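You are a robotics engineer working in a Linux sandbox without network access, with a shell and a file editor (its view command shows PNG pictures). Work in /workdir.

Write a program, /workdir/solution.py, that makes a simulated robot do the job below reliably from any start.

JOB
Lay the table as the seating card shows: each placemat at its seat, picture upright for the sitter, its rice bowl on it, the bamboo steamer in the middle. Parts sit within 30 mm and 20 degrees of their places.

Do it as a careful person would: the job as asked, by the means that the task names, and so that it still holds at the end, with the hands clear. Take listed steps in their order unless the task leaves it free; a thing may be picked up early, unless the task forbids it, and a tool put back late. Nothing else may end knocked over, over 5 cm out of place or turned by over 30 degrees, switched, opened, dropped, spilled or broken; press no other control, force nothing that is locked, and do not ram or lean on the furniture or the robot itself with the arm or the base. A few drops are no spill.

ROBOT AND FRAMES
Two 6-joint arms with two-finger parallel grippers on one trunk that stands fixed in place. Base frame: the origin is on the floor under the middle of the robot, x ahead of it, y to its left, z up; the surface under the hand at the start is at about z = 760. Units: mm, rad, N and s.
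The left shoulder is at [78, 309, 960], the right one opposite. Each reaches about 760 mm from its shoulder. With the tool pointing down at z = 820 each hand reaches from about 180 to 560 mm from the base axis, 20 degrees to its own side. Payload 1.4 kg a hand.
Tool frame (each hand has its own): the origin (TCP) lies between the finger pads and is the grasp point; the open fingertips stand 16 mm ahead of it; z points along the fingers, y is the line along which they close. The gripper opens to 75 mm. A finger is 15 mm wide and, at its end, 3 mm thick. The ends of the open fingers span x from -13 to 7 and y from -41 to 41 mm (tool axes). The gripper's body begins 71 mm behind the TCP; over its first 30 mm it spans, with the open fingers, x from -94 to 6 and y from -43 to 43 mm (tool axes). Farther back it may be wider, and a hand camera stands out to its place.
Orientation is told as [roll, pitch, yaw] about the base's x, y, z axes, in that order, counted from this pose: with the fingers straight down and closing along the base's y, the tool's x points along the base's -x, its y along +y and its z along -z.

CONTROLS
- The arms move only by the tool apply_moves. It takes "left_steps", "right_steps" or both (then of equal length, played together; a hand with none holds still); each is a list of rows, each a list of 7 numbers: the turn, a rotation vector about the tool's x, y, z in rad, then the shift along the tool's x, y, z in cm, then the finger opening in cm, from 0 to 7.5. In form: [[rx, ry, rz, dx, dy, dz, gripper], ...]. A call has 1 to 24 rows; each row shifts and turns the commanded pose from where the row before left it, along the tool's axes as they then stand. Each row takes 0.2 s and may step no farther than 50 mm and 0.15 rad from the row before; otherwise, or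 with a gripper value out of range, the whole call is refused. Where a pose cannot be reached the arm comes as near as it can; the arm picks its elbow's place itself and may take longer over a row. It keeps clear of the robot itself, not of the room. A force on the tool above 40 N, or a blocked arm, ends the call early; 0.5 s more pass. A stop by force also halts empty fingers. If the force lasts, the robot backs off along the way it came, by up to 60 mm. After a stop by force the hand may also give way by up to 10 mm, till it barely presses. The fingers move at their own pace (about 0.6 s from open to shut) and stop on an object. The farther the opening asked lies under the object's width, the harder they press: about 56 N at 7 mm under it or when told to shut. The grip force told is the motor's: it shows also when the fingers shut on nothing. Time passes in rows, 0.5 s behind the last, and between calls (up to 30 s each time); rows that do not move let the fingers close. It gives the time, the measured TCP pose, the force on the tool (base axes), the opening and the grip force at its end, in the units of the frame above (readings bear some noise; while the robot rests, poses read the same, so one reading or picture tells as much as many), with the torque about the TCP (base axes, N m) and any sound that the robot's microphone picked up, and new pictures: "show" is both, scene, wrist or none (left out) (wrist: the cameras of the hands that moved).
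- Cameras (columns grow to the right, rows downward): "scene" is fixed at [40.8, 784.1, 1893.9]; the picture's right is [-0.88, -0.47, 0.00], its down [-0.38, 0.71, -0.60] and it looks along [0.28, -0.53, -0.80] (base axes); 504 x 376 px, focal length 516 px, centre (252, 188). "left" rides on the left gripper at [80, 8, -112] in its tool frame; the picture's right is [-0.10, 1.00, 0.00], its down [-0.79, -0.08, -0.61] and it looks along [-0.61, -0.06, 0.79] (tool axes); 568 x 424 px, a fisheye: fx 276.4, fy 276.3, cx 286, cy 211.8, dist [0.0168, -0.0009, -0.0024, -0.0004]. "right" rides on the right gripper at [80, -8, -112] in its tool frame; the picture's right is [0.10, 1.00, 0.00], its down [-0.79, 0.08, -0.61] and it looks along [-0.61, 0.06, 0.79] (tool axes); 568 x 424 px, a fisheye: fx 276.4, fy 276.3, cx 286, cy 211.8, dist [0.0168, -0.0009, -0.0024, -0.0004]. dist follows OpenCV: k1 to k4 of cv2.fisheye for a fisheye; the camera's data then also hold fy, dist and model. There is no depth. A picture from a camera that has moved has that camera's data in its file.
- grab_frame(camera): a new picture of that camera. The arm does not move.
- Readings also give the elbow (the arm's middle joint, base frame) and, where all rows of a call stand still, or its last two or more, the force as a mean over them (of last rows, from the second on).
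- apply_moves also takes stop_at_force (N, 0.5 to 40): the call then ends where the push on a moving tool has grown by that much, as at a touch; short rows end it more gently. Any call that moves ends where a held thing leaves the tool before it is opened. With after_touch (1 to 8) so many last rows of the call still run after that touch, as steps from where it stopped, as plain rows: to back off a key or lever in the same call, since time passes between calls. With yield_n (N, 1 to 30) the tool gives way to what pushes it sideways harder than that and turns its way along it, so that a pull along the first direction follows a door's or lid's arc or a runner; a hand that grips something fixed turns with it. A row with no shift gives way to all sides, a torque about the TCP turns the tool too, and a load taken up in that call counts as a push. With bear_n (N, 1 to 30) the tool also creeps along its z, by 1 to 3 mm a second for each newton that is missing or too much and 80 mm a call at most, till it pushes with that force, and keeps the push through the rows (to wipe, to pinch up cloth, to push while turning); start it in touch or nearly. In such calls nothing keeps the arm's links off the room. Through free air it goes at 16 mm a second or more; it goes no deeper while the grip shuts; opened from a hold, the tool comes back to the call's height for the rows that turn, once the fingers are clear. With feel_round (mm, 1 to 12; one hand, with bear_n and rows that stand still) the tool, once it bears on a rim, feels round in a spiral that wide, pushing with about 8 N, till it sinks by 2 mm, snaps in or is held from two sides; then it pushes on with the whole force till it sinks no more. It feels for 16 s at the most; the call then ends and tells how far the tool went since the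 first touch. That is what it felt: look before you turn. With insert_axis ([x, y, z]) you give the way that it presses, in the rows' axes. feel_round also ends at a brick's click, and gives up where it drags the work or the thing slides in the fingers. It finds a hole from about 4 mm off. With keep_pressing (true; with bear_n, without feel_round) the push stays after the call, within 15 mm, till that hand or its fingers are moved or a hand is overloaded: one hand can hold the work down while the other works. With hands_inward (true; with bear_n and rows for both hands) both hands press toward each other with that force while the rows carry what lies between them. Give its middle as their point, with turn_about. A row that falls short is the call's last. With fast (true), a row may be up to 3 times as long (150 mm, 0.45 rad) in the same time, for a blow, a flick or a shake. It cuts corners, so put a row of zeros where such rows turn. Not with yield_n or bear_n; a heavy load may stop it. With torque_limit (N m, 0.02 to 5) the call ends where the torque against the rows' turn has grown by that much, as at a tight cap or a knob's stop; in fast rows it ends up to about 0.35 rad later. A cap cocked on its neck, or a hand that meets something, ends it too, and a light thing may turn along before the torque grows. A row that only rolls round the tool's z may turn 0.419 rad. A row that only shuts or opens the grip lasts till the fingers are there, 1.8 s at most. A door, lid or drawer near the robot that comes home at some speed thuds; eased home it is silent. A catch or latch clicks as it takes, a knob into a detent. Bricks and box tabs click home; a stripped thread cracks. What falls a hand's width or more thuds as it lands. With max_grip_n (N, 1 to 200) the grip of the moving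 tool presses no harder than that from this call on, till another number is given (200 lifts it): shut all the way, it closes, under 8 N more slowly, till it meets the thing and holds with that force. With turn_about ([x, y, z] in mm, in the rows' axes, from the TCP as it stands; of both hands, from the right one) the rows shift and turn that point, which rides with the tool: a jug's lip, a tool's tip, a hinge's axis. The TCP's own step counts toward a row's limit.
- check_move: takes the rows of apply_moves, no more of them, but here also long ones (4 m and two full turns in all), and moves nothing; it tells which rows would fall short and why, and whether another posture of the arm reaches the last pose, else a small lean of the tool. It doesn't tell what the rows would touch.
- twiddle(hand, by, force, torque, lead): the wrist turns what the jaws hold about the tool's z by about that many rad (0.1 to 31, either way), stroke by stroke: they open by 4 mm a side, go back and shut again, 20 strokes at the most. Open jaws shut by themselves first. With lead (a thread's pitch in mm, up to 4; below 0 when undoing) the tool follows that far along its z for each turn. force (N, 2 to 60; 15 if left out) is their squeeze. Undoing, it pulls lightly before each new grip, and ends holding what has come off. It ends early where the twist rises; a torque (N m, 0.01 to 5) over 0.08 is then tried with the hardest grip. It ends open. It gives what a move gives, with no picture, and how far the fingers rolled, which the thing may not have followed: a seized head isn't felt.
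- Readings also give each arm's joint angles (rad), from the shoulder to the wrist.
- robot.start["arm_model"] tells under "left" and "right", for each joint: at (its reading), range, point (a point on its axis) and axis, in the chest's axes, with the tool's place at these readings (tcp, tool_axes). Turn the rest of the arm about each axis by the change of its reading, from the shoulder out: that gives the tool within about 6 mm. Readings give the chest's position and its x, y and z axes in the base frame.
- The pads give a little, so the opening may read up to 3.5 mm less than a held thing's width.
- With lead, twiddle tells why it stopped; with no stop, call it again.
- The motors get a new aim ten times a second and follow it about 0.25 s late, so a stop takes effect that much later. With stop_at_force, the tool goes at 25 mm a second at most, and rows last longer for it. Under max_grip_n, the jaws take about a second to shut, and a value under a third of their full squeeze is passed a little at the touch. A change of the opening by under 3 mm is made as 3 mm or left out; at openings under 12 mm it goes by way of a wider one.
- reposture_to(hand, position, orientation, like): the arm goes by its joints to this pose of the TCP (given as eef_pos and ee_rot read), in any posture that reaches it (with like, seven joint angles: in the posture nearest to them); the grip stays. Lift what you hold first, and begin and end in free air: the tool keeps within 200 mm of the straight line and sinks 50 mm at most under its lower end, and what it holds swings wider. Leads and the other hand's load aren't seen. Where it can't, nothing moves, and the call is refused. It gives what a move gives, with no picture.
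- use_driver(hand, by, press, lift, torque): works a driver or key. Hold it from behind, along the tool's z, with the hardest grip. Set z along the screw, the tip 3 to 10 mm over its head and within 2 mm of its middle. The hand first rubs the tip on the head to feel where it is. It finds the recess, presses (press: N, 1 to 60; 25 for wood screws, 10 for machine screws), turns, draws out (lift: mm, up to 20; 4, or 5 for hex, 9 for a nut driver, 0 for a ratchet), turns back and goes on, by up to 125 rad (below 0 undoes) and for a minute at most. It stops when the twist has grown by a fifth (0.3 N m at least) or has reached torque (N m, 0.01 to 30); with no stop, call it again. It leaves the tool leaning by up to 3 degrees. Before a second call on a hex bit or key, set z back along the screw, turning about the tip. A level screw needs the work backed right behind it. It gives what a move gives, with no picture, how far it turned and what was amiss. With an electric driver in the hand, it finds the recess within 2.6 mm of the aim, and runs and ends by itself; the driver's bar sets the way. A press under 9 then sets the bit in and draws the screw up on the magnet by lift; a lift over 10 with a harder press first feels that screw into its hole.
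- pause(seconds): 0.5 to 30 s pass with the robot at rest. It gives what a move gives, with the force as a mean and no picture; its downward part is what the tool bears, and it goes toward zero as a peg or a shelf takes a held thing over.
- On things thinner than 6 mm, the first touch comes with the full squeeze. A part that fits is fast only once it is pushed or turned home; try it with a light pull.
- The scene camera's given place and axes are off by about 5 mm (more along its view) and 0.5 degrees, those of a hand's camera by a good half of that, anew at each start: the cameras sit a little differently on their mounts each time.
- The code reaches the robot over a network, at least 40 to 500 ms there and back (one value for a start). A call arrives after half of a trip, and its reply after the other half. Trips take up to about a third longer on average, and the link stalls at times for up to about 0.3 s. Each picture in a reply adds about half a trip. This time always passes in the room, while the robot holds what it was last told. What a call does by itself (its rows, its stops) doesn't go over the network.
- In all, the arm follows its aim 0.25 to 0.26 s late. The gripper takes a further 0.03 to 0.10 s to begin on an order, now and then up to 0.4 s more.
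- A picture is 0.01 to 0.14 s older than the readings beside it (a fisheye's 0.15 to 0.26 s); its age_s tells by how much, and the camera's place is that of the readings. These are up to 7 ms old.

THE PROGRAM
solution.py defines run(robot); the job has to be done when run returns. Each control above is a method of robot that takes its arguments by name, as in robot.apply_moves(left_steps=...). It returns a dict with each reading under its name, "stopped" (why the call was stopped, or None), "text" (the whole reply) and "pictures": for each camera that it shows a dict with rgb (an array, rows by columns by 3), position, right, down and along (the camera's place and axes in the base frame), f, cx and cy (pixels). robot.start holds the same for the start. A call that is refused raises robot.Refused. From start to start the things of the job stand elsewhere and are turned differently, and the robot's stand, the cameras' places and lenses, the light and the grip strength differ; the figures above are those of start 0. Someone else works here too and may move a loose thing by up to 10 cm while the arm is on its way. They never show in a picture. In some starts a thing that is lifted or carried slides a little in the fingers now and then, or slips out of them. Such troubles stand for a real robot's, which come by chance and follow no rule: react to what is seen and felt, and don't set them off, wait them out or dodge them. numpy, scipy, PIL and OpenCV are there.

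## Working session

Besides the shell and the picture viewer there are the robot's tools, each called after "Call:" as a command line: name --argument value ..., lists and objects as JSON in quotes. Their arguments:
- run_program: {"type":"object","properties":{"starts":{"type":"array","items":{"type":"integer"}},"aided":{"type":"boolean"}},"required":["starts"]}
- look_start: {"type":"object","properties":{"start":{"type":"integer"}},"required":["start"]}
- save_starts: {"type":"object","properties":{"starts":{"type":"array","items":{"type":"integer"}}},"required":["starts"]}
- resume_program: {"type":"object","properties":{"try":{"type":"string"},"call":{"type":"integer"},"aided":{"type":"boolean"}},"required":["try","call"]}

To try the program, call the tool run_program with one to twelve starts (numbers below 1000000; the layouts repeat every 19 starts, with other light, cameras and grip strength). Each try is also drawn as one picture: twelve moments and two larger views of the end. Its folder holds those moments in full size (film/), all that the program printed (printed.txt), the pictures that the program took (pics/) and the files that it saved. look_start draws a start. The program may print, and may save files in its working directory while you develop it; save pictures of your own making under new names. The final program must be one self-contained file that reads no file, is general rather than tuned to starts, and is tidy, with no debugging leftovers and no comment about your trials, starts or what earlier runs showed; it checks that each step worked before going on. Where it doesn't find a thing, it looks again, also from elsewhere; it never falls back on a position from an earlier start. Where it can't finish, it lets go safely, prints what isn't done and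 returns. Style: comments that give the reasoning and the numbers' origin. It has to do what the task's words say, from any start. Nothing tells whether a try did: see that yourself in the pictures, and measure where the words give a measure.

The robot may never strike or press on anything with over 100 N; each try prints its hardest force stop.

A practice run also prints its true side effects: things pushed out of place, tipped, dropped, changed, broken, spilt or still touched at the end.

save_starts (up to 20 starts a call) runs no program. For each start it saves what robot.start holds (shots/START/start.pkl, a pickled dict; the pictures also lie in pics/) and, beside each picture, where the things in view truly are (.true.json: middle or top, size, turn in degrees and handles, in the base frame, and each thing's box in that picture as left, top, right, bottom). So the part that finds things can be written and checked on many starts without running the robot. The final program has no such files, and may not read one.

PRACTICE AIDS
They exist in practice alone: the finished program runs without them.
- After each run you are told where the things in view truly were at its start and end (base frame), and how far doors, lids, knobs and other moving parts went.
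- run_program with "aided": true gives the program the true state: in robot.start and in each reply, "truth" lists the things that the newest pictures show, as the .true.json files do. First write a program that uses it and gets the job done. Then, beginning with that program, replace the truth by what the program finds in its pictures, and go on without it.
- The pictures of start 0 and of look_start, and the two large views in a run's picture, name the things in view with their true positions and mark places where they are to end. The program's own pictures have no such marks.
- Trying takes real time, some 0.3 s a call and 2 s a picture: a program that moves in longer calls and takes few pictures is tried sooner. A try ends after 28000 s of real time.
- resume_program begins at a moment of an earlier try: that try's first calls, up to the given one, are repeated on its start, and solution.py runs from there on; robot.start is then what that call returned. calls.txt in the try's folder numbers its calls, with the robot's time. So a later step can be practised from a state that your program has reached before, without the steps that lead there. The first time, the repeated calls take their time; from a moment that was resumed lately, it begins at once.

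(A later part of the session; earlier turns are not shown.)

```bash
cd /workdir; wc -l dev/src/*; cat dev/build.sh; ls runs | tail -20
```

```text
    64 dev/src/p1_base.py
   191 dev/src/p2_view.py
   319 dev/src/p3_find.py
   175 dev/src/p4_arm.py
   205 dev/src/p5_scene.py
   365 dev/src/p6_acts.py
   163 dev/src/p7_look.py
   421 dev/src/p8_job.py
  1903 total
cd /workdir/dev; cat src/p*.py "$@" > ../solution.py
025_start12
025_start16
025_start4
025_start7
025_start8
026_start0
027_start0
028_start0
028_start4
029_start1
029_start12
029_start3
029_start5
030_start0
031_start1
032_start1
033_start16
033_start20
033_start24
033_start7
```

```bash
cd /workdir; cat dev/src/p1*; cat dev/src/p2*
```

```text
import re
from itertools import product

import cv2
import numpy as np
from scipy.optimize import least_squares, linear_sum_assignment
from scipy.sparse import coo_matrix
from scipy.sparse.csgraph import dijkstra
from scipy.spatial.transform import Rotation

TOP = 760.0                      # height of the table top
TABLE_SIZE = (700.0, 1240.0)     # depth and width as measured; its place is fitted in every run
MAT_R, MAT_H = 85.0, 4.0         # sizes of the things, mm
BOWL_R, BOWL_H = 57.0, 58.0
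STEAMER_R, STEAMER_H = 88.0, 52.0
PLATE_X, PLATE_Y, PLATE_Z = 165.0, 410.0, 842.0     # the plate that carries the arms
SIDE = {"left": 1, "right": -1}
UP = np.array([0.0, 0.0, 1.0])
QUARTER = np.pi / 2


def norm(v):
    return np.linalg.norm(v, axis=-1)


def dot(a, b):
    return (a * b).sum(-1)


def unit(v):
    return v / (norm(v)[..., None] + 1e-9)


def towards(angle):
    return np.stack([np.cos(angle), np.sin(angle)], -1)


def bearing(v):
    return np.arctan2(v[..., 1], v[..., 0])


def wrap(angle):
    return (angle + np.pi) % (2 * np.pi) - np.pi


def at_height(xy, z):
    xy = np.asarray(xy, float)
    return np.concatenate([xy, np.broadcast_to(z, xy.shape[:-1])[..., None]], -1)


def turn(rotvec):
    return Rotation.from_rotvec(rotvec).as_matrix()


def spin(xy, angle):
    c, s = np.cos(angle), np.sin(angle)
    return np.asarray(xy) @ np.array([[c, s], [-s, c]])


def segment_distance(xy, a, b):
    share = np.clip(dot(xy - a, b - a) / (dot(b - a, b - a) + 1e-9), 0, 1)
    return norm(xy - a - share[..., None] * (b - a))


# ---------------------------------------------------------------- pictures and the table

# Outline of the open left hand in its own picture, with 8 px to spare; the right is its mirror image.
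HAND_OUTLINE = np.array([(212, 168), (232, 172), (236, 290), (352, 285), (344, 160), (366, 158), (392, 192),
                         (462, 245), (487, 302), (440, 365), (432, 400), (410, 424), (190, 424), (160, 395),
                         (158, 360), (108, 305), (140, 243), (190, 200)])
CORNERS = np.array([(1, 1), (1, -1), (-1, -1), (-1, 1)]) / 2


def side_planes(corners, eye):
    """For each side of a rectangle its ends as seen from the eye, and the normal of their plane, pointing outward."""
    first, second = corners - eye, np.roll(corners, -1, 0) - eye
    return unit(first), unit(second), -unit(np.cross(first, second))


class Table:
    """The top as a rectangle: middle, turn, depth (away from the robot) and width."""

    def __init__(self, values):
        self.values = np.array(values, float)
        self.middle, self.yaw, self.size = self.values[:2], self.values[2], self.values[3:]

    def to_base(self, local):
        return self.middle + spin(local, self.yaw)

    def margin(self, xy):
        """How far inside the nearest edge a point lies."""
        return (self.size / 2 - np.abs(spin(xy - self.middle, -self.yaw))).min(-1)

    def edge_planes(self, eye):
        return side_planes(at_height(self.to_base(CORNERS * self.size), TOP), eye)


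class View:
    """One picture and the camera's pose.

    A hand camera's pose as told is off by some degrees about the fingertips. Most of that stays the same
    in the axes of the wrist (the arm's bias); the rest (change) is fitted to the table's edges in each picture.
    """

    def __init__(self, picture, arm=None):
        self.rgb = np.asarray(picture["rgb"], np.float32)
        self.told = (np.array(picture["position"], float),
                     np.array([picture["right"], picture["down"], picture["along"]], float))
        hand = self.hand = arm and arm.hand
        roll = posture_of(hand, arm.pos, arm.rot)[5] if arm else 0.0
        self.rolled = abs(roll) > 0.5       # the bias is learnt with little roll, and holds less well with more
        self.pivot, self.frame = (arm.pos, about(2, roll) @ arm.rot.T) if arm else self.told
        self.bias = arm.bias if arm else np.zeros(6)
        self.doubt = np.repeat([3.5, 0.012] if arm else [5.0, 0.008], 3)     # mm and rad
        self.shift_pose(np.zeros(6))
        self.focal = np.array([picture["f"], picture.get("fy", picture["f"])])
        self.centre = np.array([picture["cx"], picture["cy"]])
        self.dist = picture["dist"] if hand else (1 / 3, 2 / 15, 17 / 315, 62 / 2835)     # a pinhole: the series of tan
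        height, width = self.rgb.shape[:2]
        rows, columns = np.indices((height, width))
        self.clear = (np.hypot(columns - self.centre[0], rows - self.centre[1]) < 304).astype(np.uint8)   # lens's rim
        self.clear[:2] = self.clear[-2:] = self.clear[:, :2] = self.clear[:, -2:] = 0
        if hand:
            outline = HAND_OUTLINE if hand == "left" else HAND_OUTLINE * (-1, 1) + (width, 0)
            cv2.fillPoly(self.clear, [outline.astype(np.int32)], 0)
        # The wood is far redder than anything on or around it, in light and in shade.
        soft = cv2.GaussianBlur(self.rgb, (0, 0), 0.8)
        red = (soft[..., 0] - soft[..., 1]) / (soft[..., 0] + 15)
        reddish = red[(red > 0.38) & (self.clear > 0)]
        self.wood = red / (np.median(reddish) if len(reddish) > 500 else 0.53)
        self.edges = {}

    def bend(self, angle):
        return 1 + sum(k * angle ** (2 * i + 2) for i, k in enumerate(self.dist))

    def project(self, points):
        q = (points - self.eye) @ self.axes.T
        angle = np.minimum(np.arctan2(norm(q[..., :2]), q[..., 2]), 1.4)
        return self.centre + self.focal * unit(q[..., :2]) * (angle * self.bend(angle))[..., None]

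    def own_rays(self, pixels):
        """Unit rays in the camera's own axes."""
        q = (pixels - self.centre) / self.focal
        angle = norm(q)
        for _ in range(5):
            angle = norm(q) / self.bend(angle)
        return at_height(unit(q) * np.sin(angle)[..., None], np.cos(angle))

    def sample(self, image, points):
        """The image's values where these points (rows by columns by 3) show."""
        pixels = self.project(points).astype(np.float32)
        return cv2.remap(image, pixels[..., 0], pixels[..., 1], cv2.INTER_LINEAR)

    def shift_pose(self, change):
        shift, swing = (self.bias + change).reshape(2, 3) @ self.frame
        self.change, rot = change, turn(swing)
        self.eye, self.axes = self.pivot + rot @ (self.told[0] - self.pivot) + shift, self.told[1] @ rot.T

    def red_patches(self):
        """Masks of the larger patches that are about as red as the wood, the largest first."""
        mask = cv2.morphologyEx((self.wood > 0.55).astype(np.uint8), cv2.MORPH_OPEN, np.ones((3, 3)))
        _, labels, stats, _ = cv2.connectedComponentsWithStats(mask * self.clear, connectivity=4)
        areas = stats[1:, cv2.CC_STAT_AREA]
        return [(labels == 1 + i).astype(np.uint8) for i in np.argsort(-areas) if areas[i] > 1000]

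    def border_of(self, mask):
        """Points on the sharp border of a red patch, to a part of a pixel, and the way inward at each."""
        border = (mask > cv2.erode(mask, np.ones((3, 3)))) & (cv2.erode(self.clear, np.ones((5, 5))) > 0)
        soft = cv2.GaussianBlur(self.wood, (0, 0), 1.0)
        slope = np.stack(np.gradient(soft)[::-1], -1)[border]
        sharp = norm(slope) > 0.08                  # the border of a glare is much softer than an edge
        slope, pixels, level = slope[sharp], np.argwhere(border)[sharp, ::-1], soft[border][sharp]
        return pixels + slope * ((0.5 - level) / norm(slope) ** 2)[:, None], unit(slope)

    def find_edges(self, table, slack):
        """Collect rays along each edge of the table, within slack (rad) of where it is expected."""
        self.edges = {}
        patches = self.red_patches()
        if not patches:
            return
        pixels, inward = self.border_of(patches[0])
        own = self.own_rays(pixels)
        rays = own @ self.axes
        outward = unit(self.own_rays(pixels - inward) @ self.axes - rays)
        crossing = self.eye + rays * ((PLATE_Z - self.eye[2]) / np.minimum(rays[:, 2], -1e-3))[:, None]
        outward[(crossing[:, 0] < PLATE_X + 12) & (np.abs(crossing[:, 1]) < PLATE_Y + 20)] = 0   # the plate's edge
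        rng = np.random.default_rng(0)
        for edge, (first, second, normal) in enumerate(zip(*table.edge_planes(self.eye))):
            near = ((np.abs(rays @ normal) < slack) & (outward @ normal > 0.9)
                    & (np.cross(rays, first) @ normal > -slack) & (np.cross(second, rays) @ normal > -slack))
            if near.sum() < 25 or normal[2] < -0.12:      # seen from outside, the top's side passes for the top
                continue
            pairs = rays[near][rng.integers(near.sum(), size=(2, 150))]
            trials = unit(np.cross(*pairs))
            trials = (trials * np.sign(trials @ normal)[:, None])[np.abs(trials @ normal) > np.cos(slack)]
            if not len(trials):
                continue
            off = rays[near] @ trials.T * self.focal[0]
            # An edge has no wood beyond it: that tells it from the foot of the card.
            best = ((np.abs(off) < 0.8).sum(0) - (off > 3).sum(0)).argmax()
            on = np.abs(off[:, best]) < 1.0
            if on.sum() >= 25:
                # Two points stand for the line: the means of its halves.
                line = own[near][on]
                order = (line @ self.axes @ (second - first)).argsort()
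                self.edges[edge] = unit(np.array([half.mean(0) for half in np.array_split(line[order], 2)]))

    def misfit(self, table):
        """Distances of the found edges from the table's, in units of their error (a third of a pixel)."""
        normals = table.edge_planes(self.eye)[2]
        return {edge: rays @ self.axes @ normals[edge] * self.focal[0] * 3 for edge, rays in self.edges.items()}

    def strain(self, table):
        return sum(part @ part for part in [self.change / self.doubt, *self.misfit(table).values()])

    def strain_without(self, edge, table):
        def misfits(x):
            self.shift_pose(x * self.doubt)
            return np.concatenate([x] + [part for other, part in self.misfit(table).items() if other != edge])

        return least_squares(misfits, np.zeros(6), method="lm").cost


def fit_views(views, table=None):
    """Correct the views' poses by the table's edges. If the table isn't given, find it and the arms' biases too."""
    unknown = table is None

    def apply(x):
        # Each number counts in units of its doubt. The table is looked for in front of the robot.
        for view, change in zip(views, x[:6 * len(views)].reshape(-1, 6)):
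            if unknown and view.hand:
                view.bias = x[-12:].reshape(2, 6)[int(view.hand == "left")] * np.repeat([3.0, 0.05], 3)
            view.shift_pose(change * view.doubt)
        return Table([535, 0, 0, *TABLE_SIZE] + x[-17:-12] * [100, 100, 0.2, 3, 3]) if unknown else table

    def misfits(x):
        fitted = apply(x)
        return np.concatenate([x] + [part for view in views for part in view.misfit(fitted).values()])

    x = np.zeros(6 * len(views) + 17 * unknown)
    for slack in (0.2, 0.08, 0.04) if unknown else (0.06, 0.025):
        fitted = apply(x)
        for view in views:
            view.find_edges(fitted, slack)
        # Drop what can't be an edge: the one whose loss helps most, while the view fits badly.
        while True:
            x = least_squares(misfits, x, method="lm", max_nfev=8 * len(x)).x
            fitted = apply(x)
            worst = max(views, key=lambda view: view.strain(fitted))
            if worst.strain(fitted) < 22 or not worst.edges:
                break
            del worst.edges[min(worst.edges, key=lambda edge: worst.strain_without(edge, fitted))]
    return fitted
```

```bash
cd /workdir; cat dev/src/p3*
```

```text
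# ---------------------------------------------------------------- finding the card

# The card as measured: its size, the lean of its face, and the plan of the table on that face
# (scale, and its middle to the right of and above the middle of the foot).
CARD_WIDTH, CARD_DEPTH, CARD_H, CARD_LEAN = 340.0, 124.0, 230.0, np.radians(25.3)
PLAN_SCALE, PLAN_MIDDLE = 0.2368, np.array([-10.8, 162.0])


class Card:
    """The card, by the middle of its footprint and the way that its back points."""

    def __init__(self, xy, yaw):
        self.xy, self.yaw = np.array(xy, float), yaw
        self.back, self.left = towards(yaw), towards(yaw + QUARTER)
        self.foot = self.xy - CARD_DEPTH / 2 * self.back
        self.axes = np.array([at_height(-self.left, 0.0), at_height(np.sin(CARD_LEAN) * self.back, np.cos(CARD_LEAN))])

    def gap(self, xy):
        beyond = np.abs(spin(xy - self.xy, -self.yaw)) - (CARD_DEPTH / 2, CARD_WIDTH / 2)
        return norm(np.maximum(beyond, 0)) + np.minimum(beyond.max(-1), 0)

    def on_plan(self, local):
        """Where the plan shows points of the table, given in the table's own axes."""
        return at_height(self.foot, TOP) + (PLAN_MIDDLE + PLAN_SCALE * spin(local, QUARTER)) @ self.axes

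    def off_outline(self, view, own_rays):
        """By how many pixels these rays pass outside each side of the plan."""
        return own_rays @ view.axes @ side_planes(self.on_plan(CORNERS * TABLE_SIZE), view.eye)[2].T * view.focal[0]


def find_card(view, table):
    """The card, from the outline of its orange plan, or None. The view's pose is corrected with it."""
    start = view.change
    for patch in view.red_patches()[:5]:
        cv2.drawContours(patch, cv2.findContours(patch, cv2.RETR_EXTERNAL, cv2.CHAIN_APPROX_NONE)[0], -1, 1, -1)
        own = view.own_rays(view.border_of(patch)[0])[::2]
        view.shift_pose(start)
        # The patch's size tells roughly how far off it is.
        far = PLAN_SCALE * view.focal[0] * np.sqrt(0.8 * np.prod(TABLE_SIZE) / patch.sum())
        guess = view.eye + far * view.own_rays(np.argwhere(patch).mean(0)[::-1]) @ view.axes
        if len(own) < 80 or table.margin(guess[:2]) < -150:
            continue

        def misfits(x, scale):
            view.shift_pose(x[:6] * view.doubt)
            off = Card(x[6:8], x[8]).off_outline(view, own).max(1)
            # Where a picture or a label touches the outline, the border strays: the logarithm disregards that.
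            return np.concatenate([x[:6], np.sign(off) * np.sqrt(np.log1p((off / scale) ** 2)),
                                   *view.misfit(table).values()])

        x = np.r_[start / view.doubt, guess[:2], table.yaw]
        for scale in (15, 3, 0.7):
            x = least_squares(misfits, x, args=(scale,), method="lm", max_nfev=200).x
        misfits(x, 1)
        card = Card(x[6:8], x[8])
        on = np.abs(card.off_outline(view, own)) < 1
        if on.any(1).mean() > 0.55 and on.sum(0).min() > 8 and view.strain(table) < 60 and table.margin(card.xy) > 0:
            return card
    view.shift_pose(start)
    return None


# ---------------------------------------------------------------- finding round things

SIZES = {"mat": (MAT_R, MAT_H), "bowl": (BOWL_R, BOWL_H), "steamer": (STEAMER_R, STEAMER_H)}
SIGHT = 760.0                    # farther from a hand camera, a pixel covers too much of the table
SLIVER = 17.0                    # a mat that peeps out less than this can't be told from the upper one's shadow
AROUND = np.arange(120) * np.pi / 60
RADII = np.arange(6.0, 77.0, 5.0)        # where a mat's picture is compared
# The legend under the plan, in the plan's own millimetres: its row, the first mat, the pitch, a mat's radius,
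# and the way from a mat to its bowl.
LEGEND_X, LEGEND_Y, LEGEND_WIDTH, LEGEND_R, LEGEND_BOWL = -498.0, 572.0, 1380.0, 57.0, np.array([-2.0, -124.0])
CHANCE = np.random.default_rng(0)


class Thing:
    def __init__(self, kind, xy, view, shown):
        self.kind, self.xy = kind, xy
        self.radius, self.height = SIZES[kind]
        # The error of its place grows with the distance, and as less of its rim is shown.
        far = norm(at_height(xy, TOP) - view.eye)
        self.doubt = 3 + max(far - 420, 0) / 20 + view.rolled * max(far - 300, 0) / 12 + 14 * (1 - shown)
        self.seat = None         # of a mat: the seat that shows its picture, once that is known
        self.askew = None        # of a mat: how far it has yet to turn
        self.below = []          # of a mat: the mats that it lies on
        self.bite = 0.0          # of a mat: how much nearer to its rim than usual it is pressed to peel it
        self.single = False      # of a mat: known to hide no other
        self.fails = 0           # how often in a row it didn't go where it should
        self.waits_for = None    # of a mat: the mat that it has made way for
        self.tints = []          # of a bowl: the colour of its outside, from each view that showed it
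        self.buns = np.zeros((0, 2))     # of the steamer: light spots in it, from its middle
        self.fresh = False       # seen well since a hand last touched anything
        self.done = False        # has been found in its place
        self.miss = np.zeros(2)  # how far from its aim it came to stand when it was last set in its place

    def luck(self):
        """A cost by chance, so that what has failed is tried in another way."""
        return CHANCE.uniform(0, 50 * self.fails)


class Seat:
    def __init__(self, xy, picture):
        self.xy, self.picture = xy, picture
        self.tint = None         # of its bowl


def weighted_sums(image, weights):
    return cv2.filter2D(image.astype(np.float32), -1, weights, borderType=cv2.BORDER_CONSTANT)


class Flat:
    """A picture laid out on a square grid. locate() tells where a point of the grid lies in the room."""

    def __init__(self, view, low, high, cell, locate):
        self.low, self.cell = np.array(low), cell
        self.xy = np.stack(np.meshgrid(*(np.arange(a, b, cell) for a, b in zip(low, high)), indexing="ij"), -1)
        points = locate(self.xy)
        self.rgb, self.wood = view.sample(view.rgb, points), view.sample(view.wood, points)
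        self.seen = (view.sample(view.clear, points) > 0) & (norm(points - view.eye) < SIGHT)
        # Edges, one cell wide, as complex numbers with twice their angle, so that light-dark and dark-light
        # count alike, and with a size that levels off, so that a faint edge counts nearly as much as a strong one.
        along_x, along_y = np.gradient(cv2.GaussianBlur(np.sqrt(self.rgb), (0, 0), 0.7), axis=(0, 1))
        twice = ((along_x + 1j * along_y) ** 2).sum(-1)
        size, across = np.abs(twice), cell * towards(np.angle(twice) / 2)
        crest = size > np.maximum(self.at(size, self.xy + across), self.at(size, self.xy - across))
        self.edge = crest * self.seen * twice / (size + 0.15)

    def at(self, image, xy):
        index = ((xy - self.low) / self.cell).astype(np.float32).reshape(-1, xy.shape[-2], 2)
        values = cv2.remap(image.astype(np.float32), index[..., 1], index[..., 0], cv2.INTER_LINEAR)
        return values.reshape(xy.shape[:-1] + image.shape[2:])

    def offsets(self, radius):
        steps = self.cell * np.arange(-int(radius / self.cell) - 3, int(radius / self.cell) + 4)
        return np.stack(np.meshgrid(steps, steps, indexing="ij"), -1)

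    def disc_share(self, mask, radius):
        """For every cell, the share of the disc round it that lies in the mask."""
        disc = norm(self.offsets(radius)) < radius
        return weighted_sums(mask, disc / disc.sum())

    def ring_merit(self, radius, mask):
        """For every cell, the share of the ring round it that runs along edges, less a fifth of its share in the mask."""
        offsets = self.offsets(radius)
        ring, twice = np.exp(-((norm(offsets) - radius) / (1.4 * self.cell)) ** 2), 2 * bearing(offsets)
        along = (weighted_sums(self.edge.real * mask, ring * np.cos(twice))
                 + weighted_sums(self.edge.imag * mask, ring * np.sin(twice)))
        return along * self.cell / (2 * np.pi * radius) - 0.2 * weighted_sums(mask, ring / ring.sum())

    def on_ring(self, xy, radius, mask, width=1.2):
        """The edge cells in the mask: their offsets from xy, and how well each fits the ring."""
        cells = mask & (np.abs(self.edge) > 0.1)
        offsets = self.xy[cells] - xy
        along = np.maximum((self.edge[cells] * np.exp(-2j * bearing(offsets))).real - 0.1, 0)
        return offsets, along * np.exp(-((norm(offsets) - radius) / (width * self.cell)) ** 2)

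    def best_ring(self, merit, radius, mask):
        """Middle and radius of the ring with the best merit, fitted to its edge cells."""
        xy, grown = self.xy[np.unravel_index(merit.argmax(), merit.shape)], 0.0
        for width in (2.0, 1.6, 1.2, 1.2):
            offsets, weights = self.on_ring(xy, radius + grown, mask, width)
            rows = np.c_[unit(offsets), np.ones(len(offsets))]
            # A short arc can't tell its radius, so that is held to the known one as by ten cells.
            step = np.linalg.solve((rows.T * weights) @ rows + np.diag([1, 1, 10]),
                                   (rows.T * weights) @ (norm(offsets) - radius))
            xy, grown = xy + step[:2], step[2]
        return xy, radius + grown

    def rim_share(self, xy, radius, mask):
        return self.at(mask, xy + radius * towards(AROUND)).mean()

    def picture(self, xy, mask, scale=1.0, blur=0.1, angle=0.0):
        """The colours on rings round xy, smoothed within the mask, and how much each counts."""
        rings = xy + scale * RADII[:, None, None] * towards(AROUND + angle)
        weight, rgb = (cv2.GaussianBlur(image.astype(np.float32), (0, 0), blur / self.cell)
                       for image in (mask, self.rgb * mask[..., None]))
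        return (self.at(rgb / (weight[..., None] + 1e-6), rings),
                (self.at(weight, rings) > 0.8) * RADII[:, None] / (RADII.sum() * len(AROUND)))


def compare(colours, weights, picture):
    """How unlike a picture these colours are at the best, and by what angle they are turned against it."""
    turned = np.stack([np.roll(picture, shift, 1) for shift in range(len(AROUND))])
    own, mixed, other = ((weights[..., None] * a * b).sum((-3, -2)) + 1e-9
                         for a, b in ((colours, colours), (colours, turned), (turned, turned)))
    # The light differs freely, its colour by a tenth at the most.
    gain = mixed.sum(1, keepdims=True) / other.sum(1, keepdims=True)
    gain = np.clip(mixed / other, 0.9 * gain, 1.1 * gain)
    unlike = np.sqrt(np.maximum((own - 2 * gain * mixed + gain ** 2 * other).sum(1), 0) / own.sum())
    return unlike.min(), wrap(AROUND[unlike.argmin()])


def tint_of(rgb):
    """A colour apart from its brightness."""
    return np.median(rgb / (rgb.sum(-1, keepdims=True) + 1), 0)


def read_card(view, card, table):
    """The seats and the steamer's place, or None if the picture doesn't show all of that clearly."""
    flat = Flat(view, (-600, -780), (400, 680), 4.0, card.on_plan)
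    on_plan = (np.abs(flat.xy) < np.array(TABLE_SIZE) / 2 - 20).all(-1)
    merit = flat.ring_merit(MAT_R, flat.seen) * on_plan
    spots = []
    while merit.max() > 0.17:
        spots.append(flat.best_ring(merit, MAT_R, on_plan)[0])
        merit[norm(flat.xy - spots[-1]) < 2 * MAT_R] = 0
    if len(spots) < 2 or not flat.seen[on_plan].all():
        return None
    middle = spots.pop(norm(np.array(spots)).argmin())
    seats = [Seat(table.to_base(xy), flat.picture(xy, flat.seen, angle=-table.yaw)[0]) for xy in spots]
    cells = [np.array([LEGEND_X, LEGEND_Y - i * LEGEND_WIDTH / len(seats)]) for i in range(len(seats))]
    shown = [flat.picture(xy, flat.seen, LEGEND_R / MAT_R) for xy in cells]
    unlike = np.array([[compare(*icon, seat.picture)[0] for icon in shown] for seat in seats])
    DBG("card", np.array(spots).ravel(), middle, (100 * unlike).min(1))
    for seat, row, i in zip(seats, unlike, linear_sum_assignment(unlike)[1]):
        bowl = cells[i] + LEGEND_BOWL + 15 * towards(AROUND)
        if row[i] > 0.16 or shown[i][1].sum() < 0.9 or flat.at(flat.seen, bowl).min() < 1:
            return None
        tint = tint_of(flat.at(flat.rgb, bowl))
        alike = [other.tint for other in seats if other.tint is not None and norm(other.tint - tint) < 0.05]
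        seat.tint = alike[0] if alike else tint
    return seats, table.to_base(middle)


def hidden(view, points, things, card):
    """Which of these points lie behind the tall things or the card."""
    gaps = [np.ones(points.shape[:-1])]
    for rise in (2, 12, 24, 36, 48, 60, 120, 200):
        share = np.maximum(TOP + rise - points[..., 2], 0) / (view.eye[2] - points[..., 2])
        xy = points[..., :2] + share[..., None] * (view.eye - points)[..., :2]
        # A bowl widens from a foot of 30 mm.
        gaps += [norm(xy - t.xy) - 5 - (min(t.radius, 30 + 0.8 * rise) if t.kind == "bowl" else t.radius)
                 for t in things if rise <= 60]
        gaps += [card.gap(xy) - 8] if card else []
    return np.min(gaps, 0) < 0


def lay_flat(view, table, height):
    reach = np.abs(spin(table.size / 2 * [(1, 1), (1, -1)], table.yaw)).max(0)
    return Flat(view, table.middle - reach, table.middle + reach, 2.0, lambda xy: at_height(xy, TOP + height))


def find_tall(view, table, card):
    """The bowls and the steamer, by their rims: a bowl is pale inside, the steamer tan."""
    found = []
    for kind in ("steamer", "bowl"):
        radius, height = SIZES[kind]
        flat = lay_flat(view, table, height)
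        red, green, blue = np.moveaxis(flat.rgb, -1, 0)
        pale = flat.rgb.max(-1) - flat.rgb.min(-1) < 0.25 * flat.rgb.max(-1)
        right = pale if kind == "bowl" else (flat.wood < 0.8) & (blue < 0.72 * green) & (green < red)
        inside = flat.disc_share(flat.seen, radius - 4) + 1e-3
        merit = flat.ring_merit(radius, flat.seen)
        merit *= ((flat.disc_share(right & flat.seen, radius - 4) / inside > (0.93 if kind == "bowl" else 0.45))
                  & (inside > 0.4) & (table.margin(flat.xy) > 25))
        merit *= card.gap(flat.xy) > radius - 15 if card else 1
        for thing in found:
            merit[norm(flat.xy - thing.xy) < thing.radius + radius - 15] = 0
        while merit.max() > 0.2:
            xy = flat.best_ring(merit, radius, flat.seen)[0]
            merit[norm(flat.xy - xy) < 2 * radius - 15] = 0
            thing = Thing(kind, xy, view, flat.rim_share(xy, radius, flat.seen))
            found.append(thing)
            if kind == "steamer":
                light = flat.seen & (norm(flat.xy - xy) < radius - 10) & (blue > 0.72 * green)
                thing.buns = flat.xy[cv2.erode(light.astype(np.uint8), np.ones((3, 3))) > 0] - xy
            elif norm(view.eye[:2] - xy) - radius > 0.75 * (view.eye[2] - TOP - height):
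                # Seen this much from the side, the outside shows under the near rim.
                near = bearing(view.eye[:2] - xy) + np.linspace(-0.5, 0.5, 11)
                wall = at_height(xy + (radius - 5) * towards(near), TOP + height - 17)[None]
                if view.sample(view.clear, wall).all():
                    thing.tints = [tint_of(view.sample(view.rgb, wall)[0])]
    return found


def find_mats(view, table, card, tall, seats):
    """The mats by their rims, also those that peep out from under others; their order; their pictures."""
    flat = lay_flat(view, table, MAT_H)
    rows, columns = np.nonzero(flat.seen & (table.margin(flat.xy) > 4))
    free = np.zeros_like(flat.seen)
    free[rows, columns] = ~hidden(view, at_height(flat.xy[rows, columns], TOP + MAT_H), tall, card)
    inside = flat.disc_share(free, MAT_R - 4)
    possible = (inside > 0.15) & (flat.disc_share(free & (flat.wood > 0.8), MAT_R - 4) < 0.02 + 0.15 * inside)
    possible &= table.margin(flat.xy) > 60
    mats, radii, unexplained = [], {}, free.copy()
    while len(mats) < len(seats):
        merit = flat.ring_merit(MAT_R + 0.5, unexplained) * possible
        if merit.max() < 0.07:
            break
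        xy, radius = flat.best_ring(merit, MAT_R + 0.5, unexplained)
        if all(norm(xy - other.xy) > SLIVER for other in mats):
            mats.append(Thing("mat", xy, view, flat.rim_share(xy, MAT_R, free)))
            radii[mats[-1]] = radius
        possible &= norm(flat.xy - flat.xy[np.unravel_index(merit.argmax(), merit.shape)]) > SLIVER - 6
        # Its own side shows too, towards the camera.
        side = (view.eye[:2] - xy) * MAT_H / (view.eye[2] - TOP)
        unexplained &= segment_distance(flat.xy, xy, xy + side) > radius + 2.5

    def rim_within(mat, other):
        return flat.on_ring(mat.xy, radii[mat], free & (norm(flat.xy - other.xy) < radii[other] - 3))[1].sum()

    # Of two that overlap, the upper is the one whose rim shows inside the other, by some cells.
    for mat in mats:
        mat.below = [other for other in mats if other is not mat and norm(mat.xy - other.xy) < 2 * MAT_R - 4
                     and rim_within(mat, other) > rim_within(other, mat) + 4]
    for mat in mats:
        mask = free & (norm(flat.xy - mat.xy) < MAT_R - 1)
        for upper in mats:
            if mat in upper.below:
                mask &= norm(flat.xy - upper.xy) > MAT_R + 5
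        colours, weights = flat.picture(mat.xy, mask, blur=4.0)
        fits = sorted((*compare(colours, weights, seat.picture), i) for i, seat in enumerate(seats))
        if weights.sum() > 0.25 and fits[0][0] < min(0.2, 0.75 * fits[1][0]):
            mat.seat, mat.askew = seats[fits[0][2]], -fits[0][1] if weights.sum() > 0.55 else None
    for mat in mats:
        # One that lies on others is nearer to the camera than the grid.
        levels = bool(mat.below) + any(lower.below for lower in mat.below)
        mat.xy += (view.eye[:2] - mat.xy) * levels * MAT_H / (view.eye[2] - TOP)
    return mats
```

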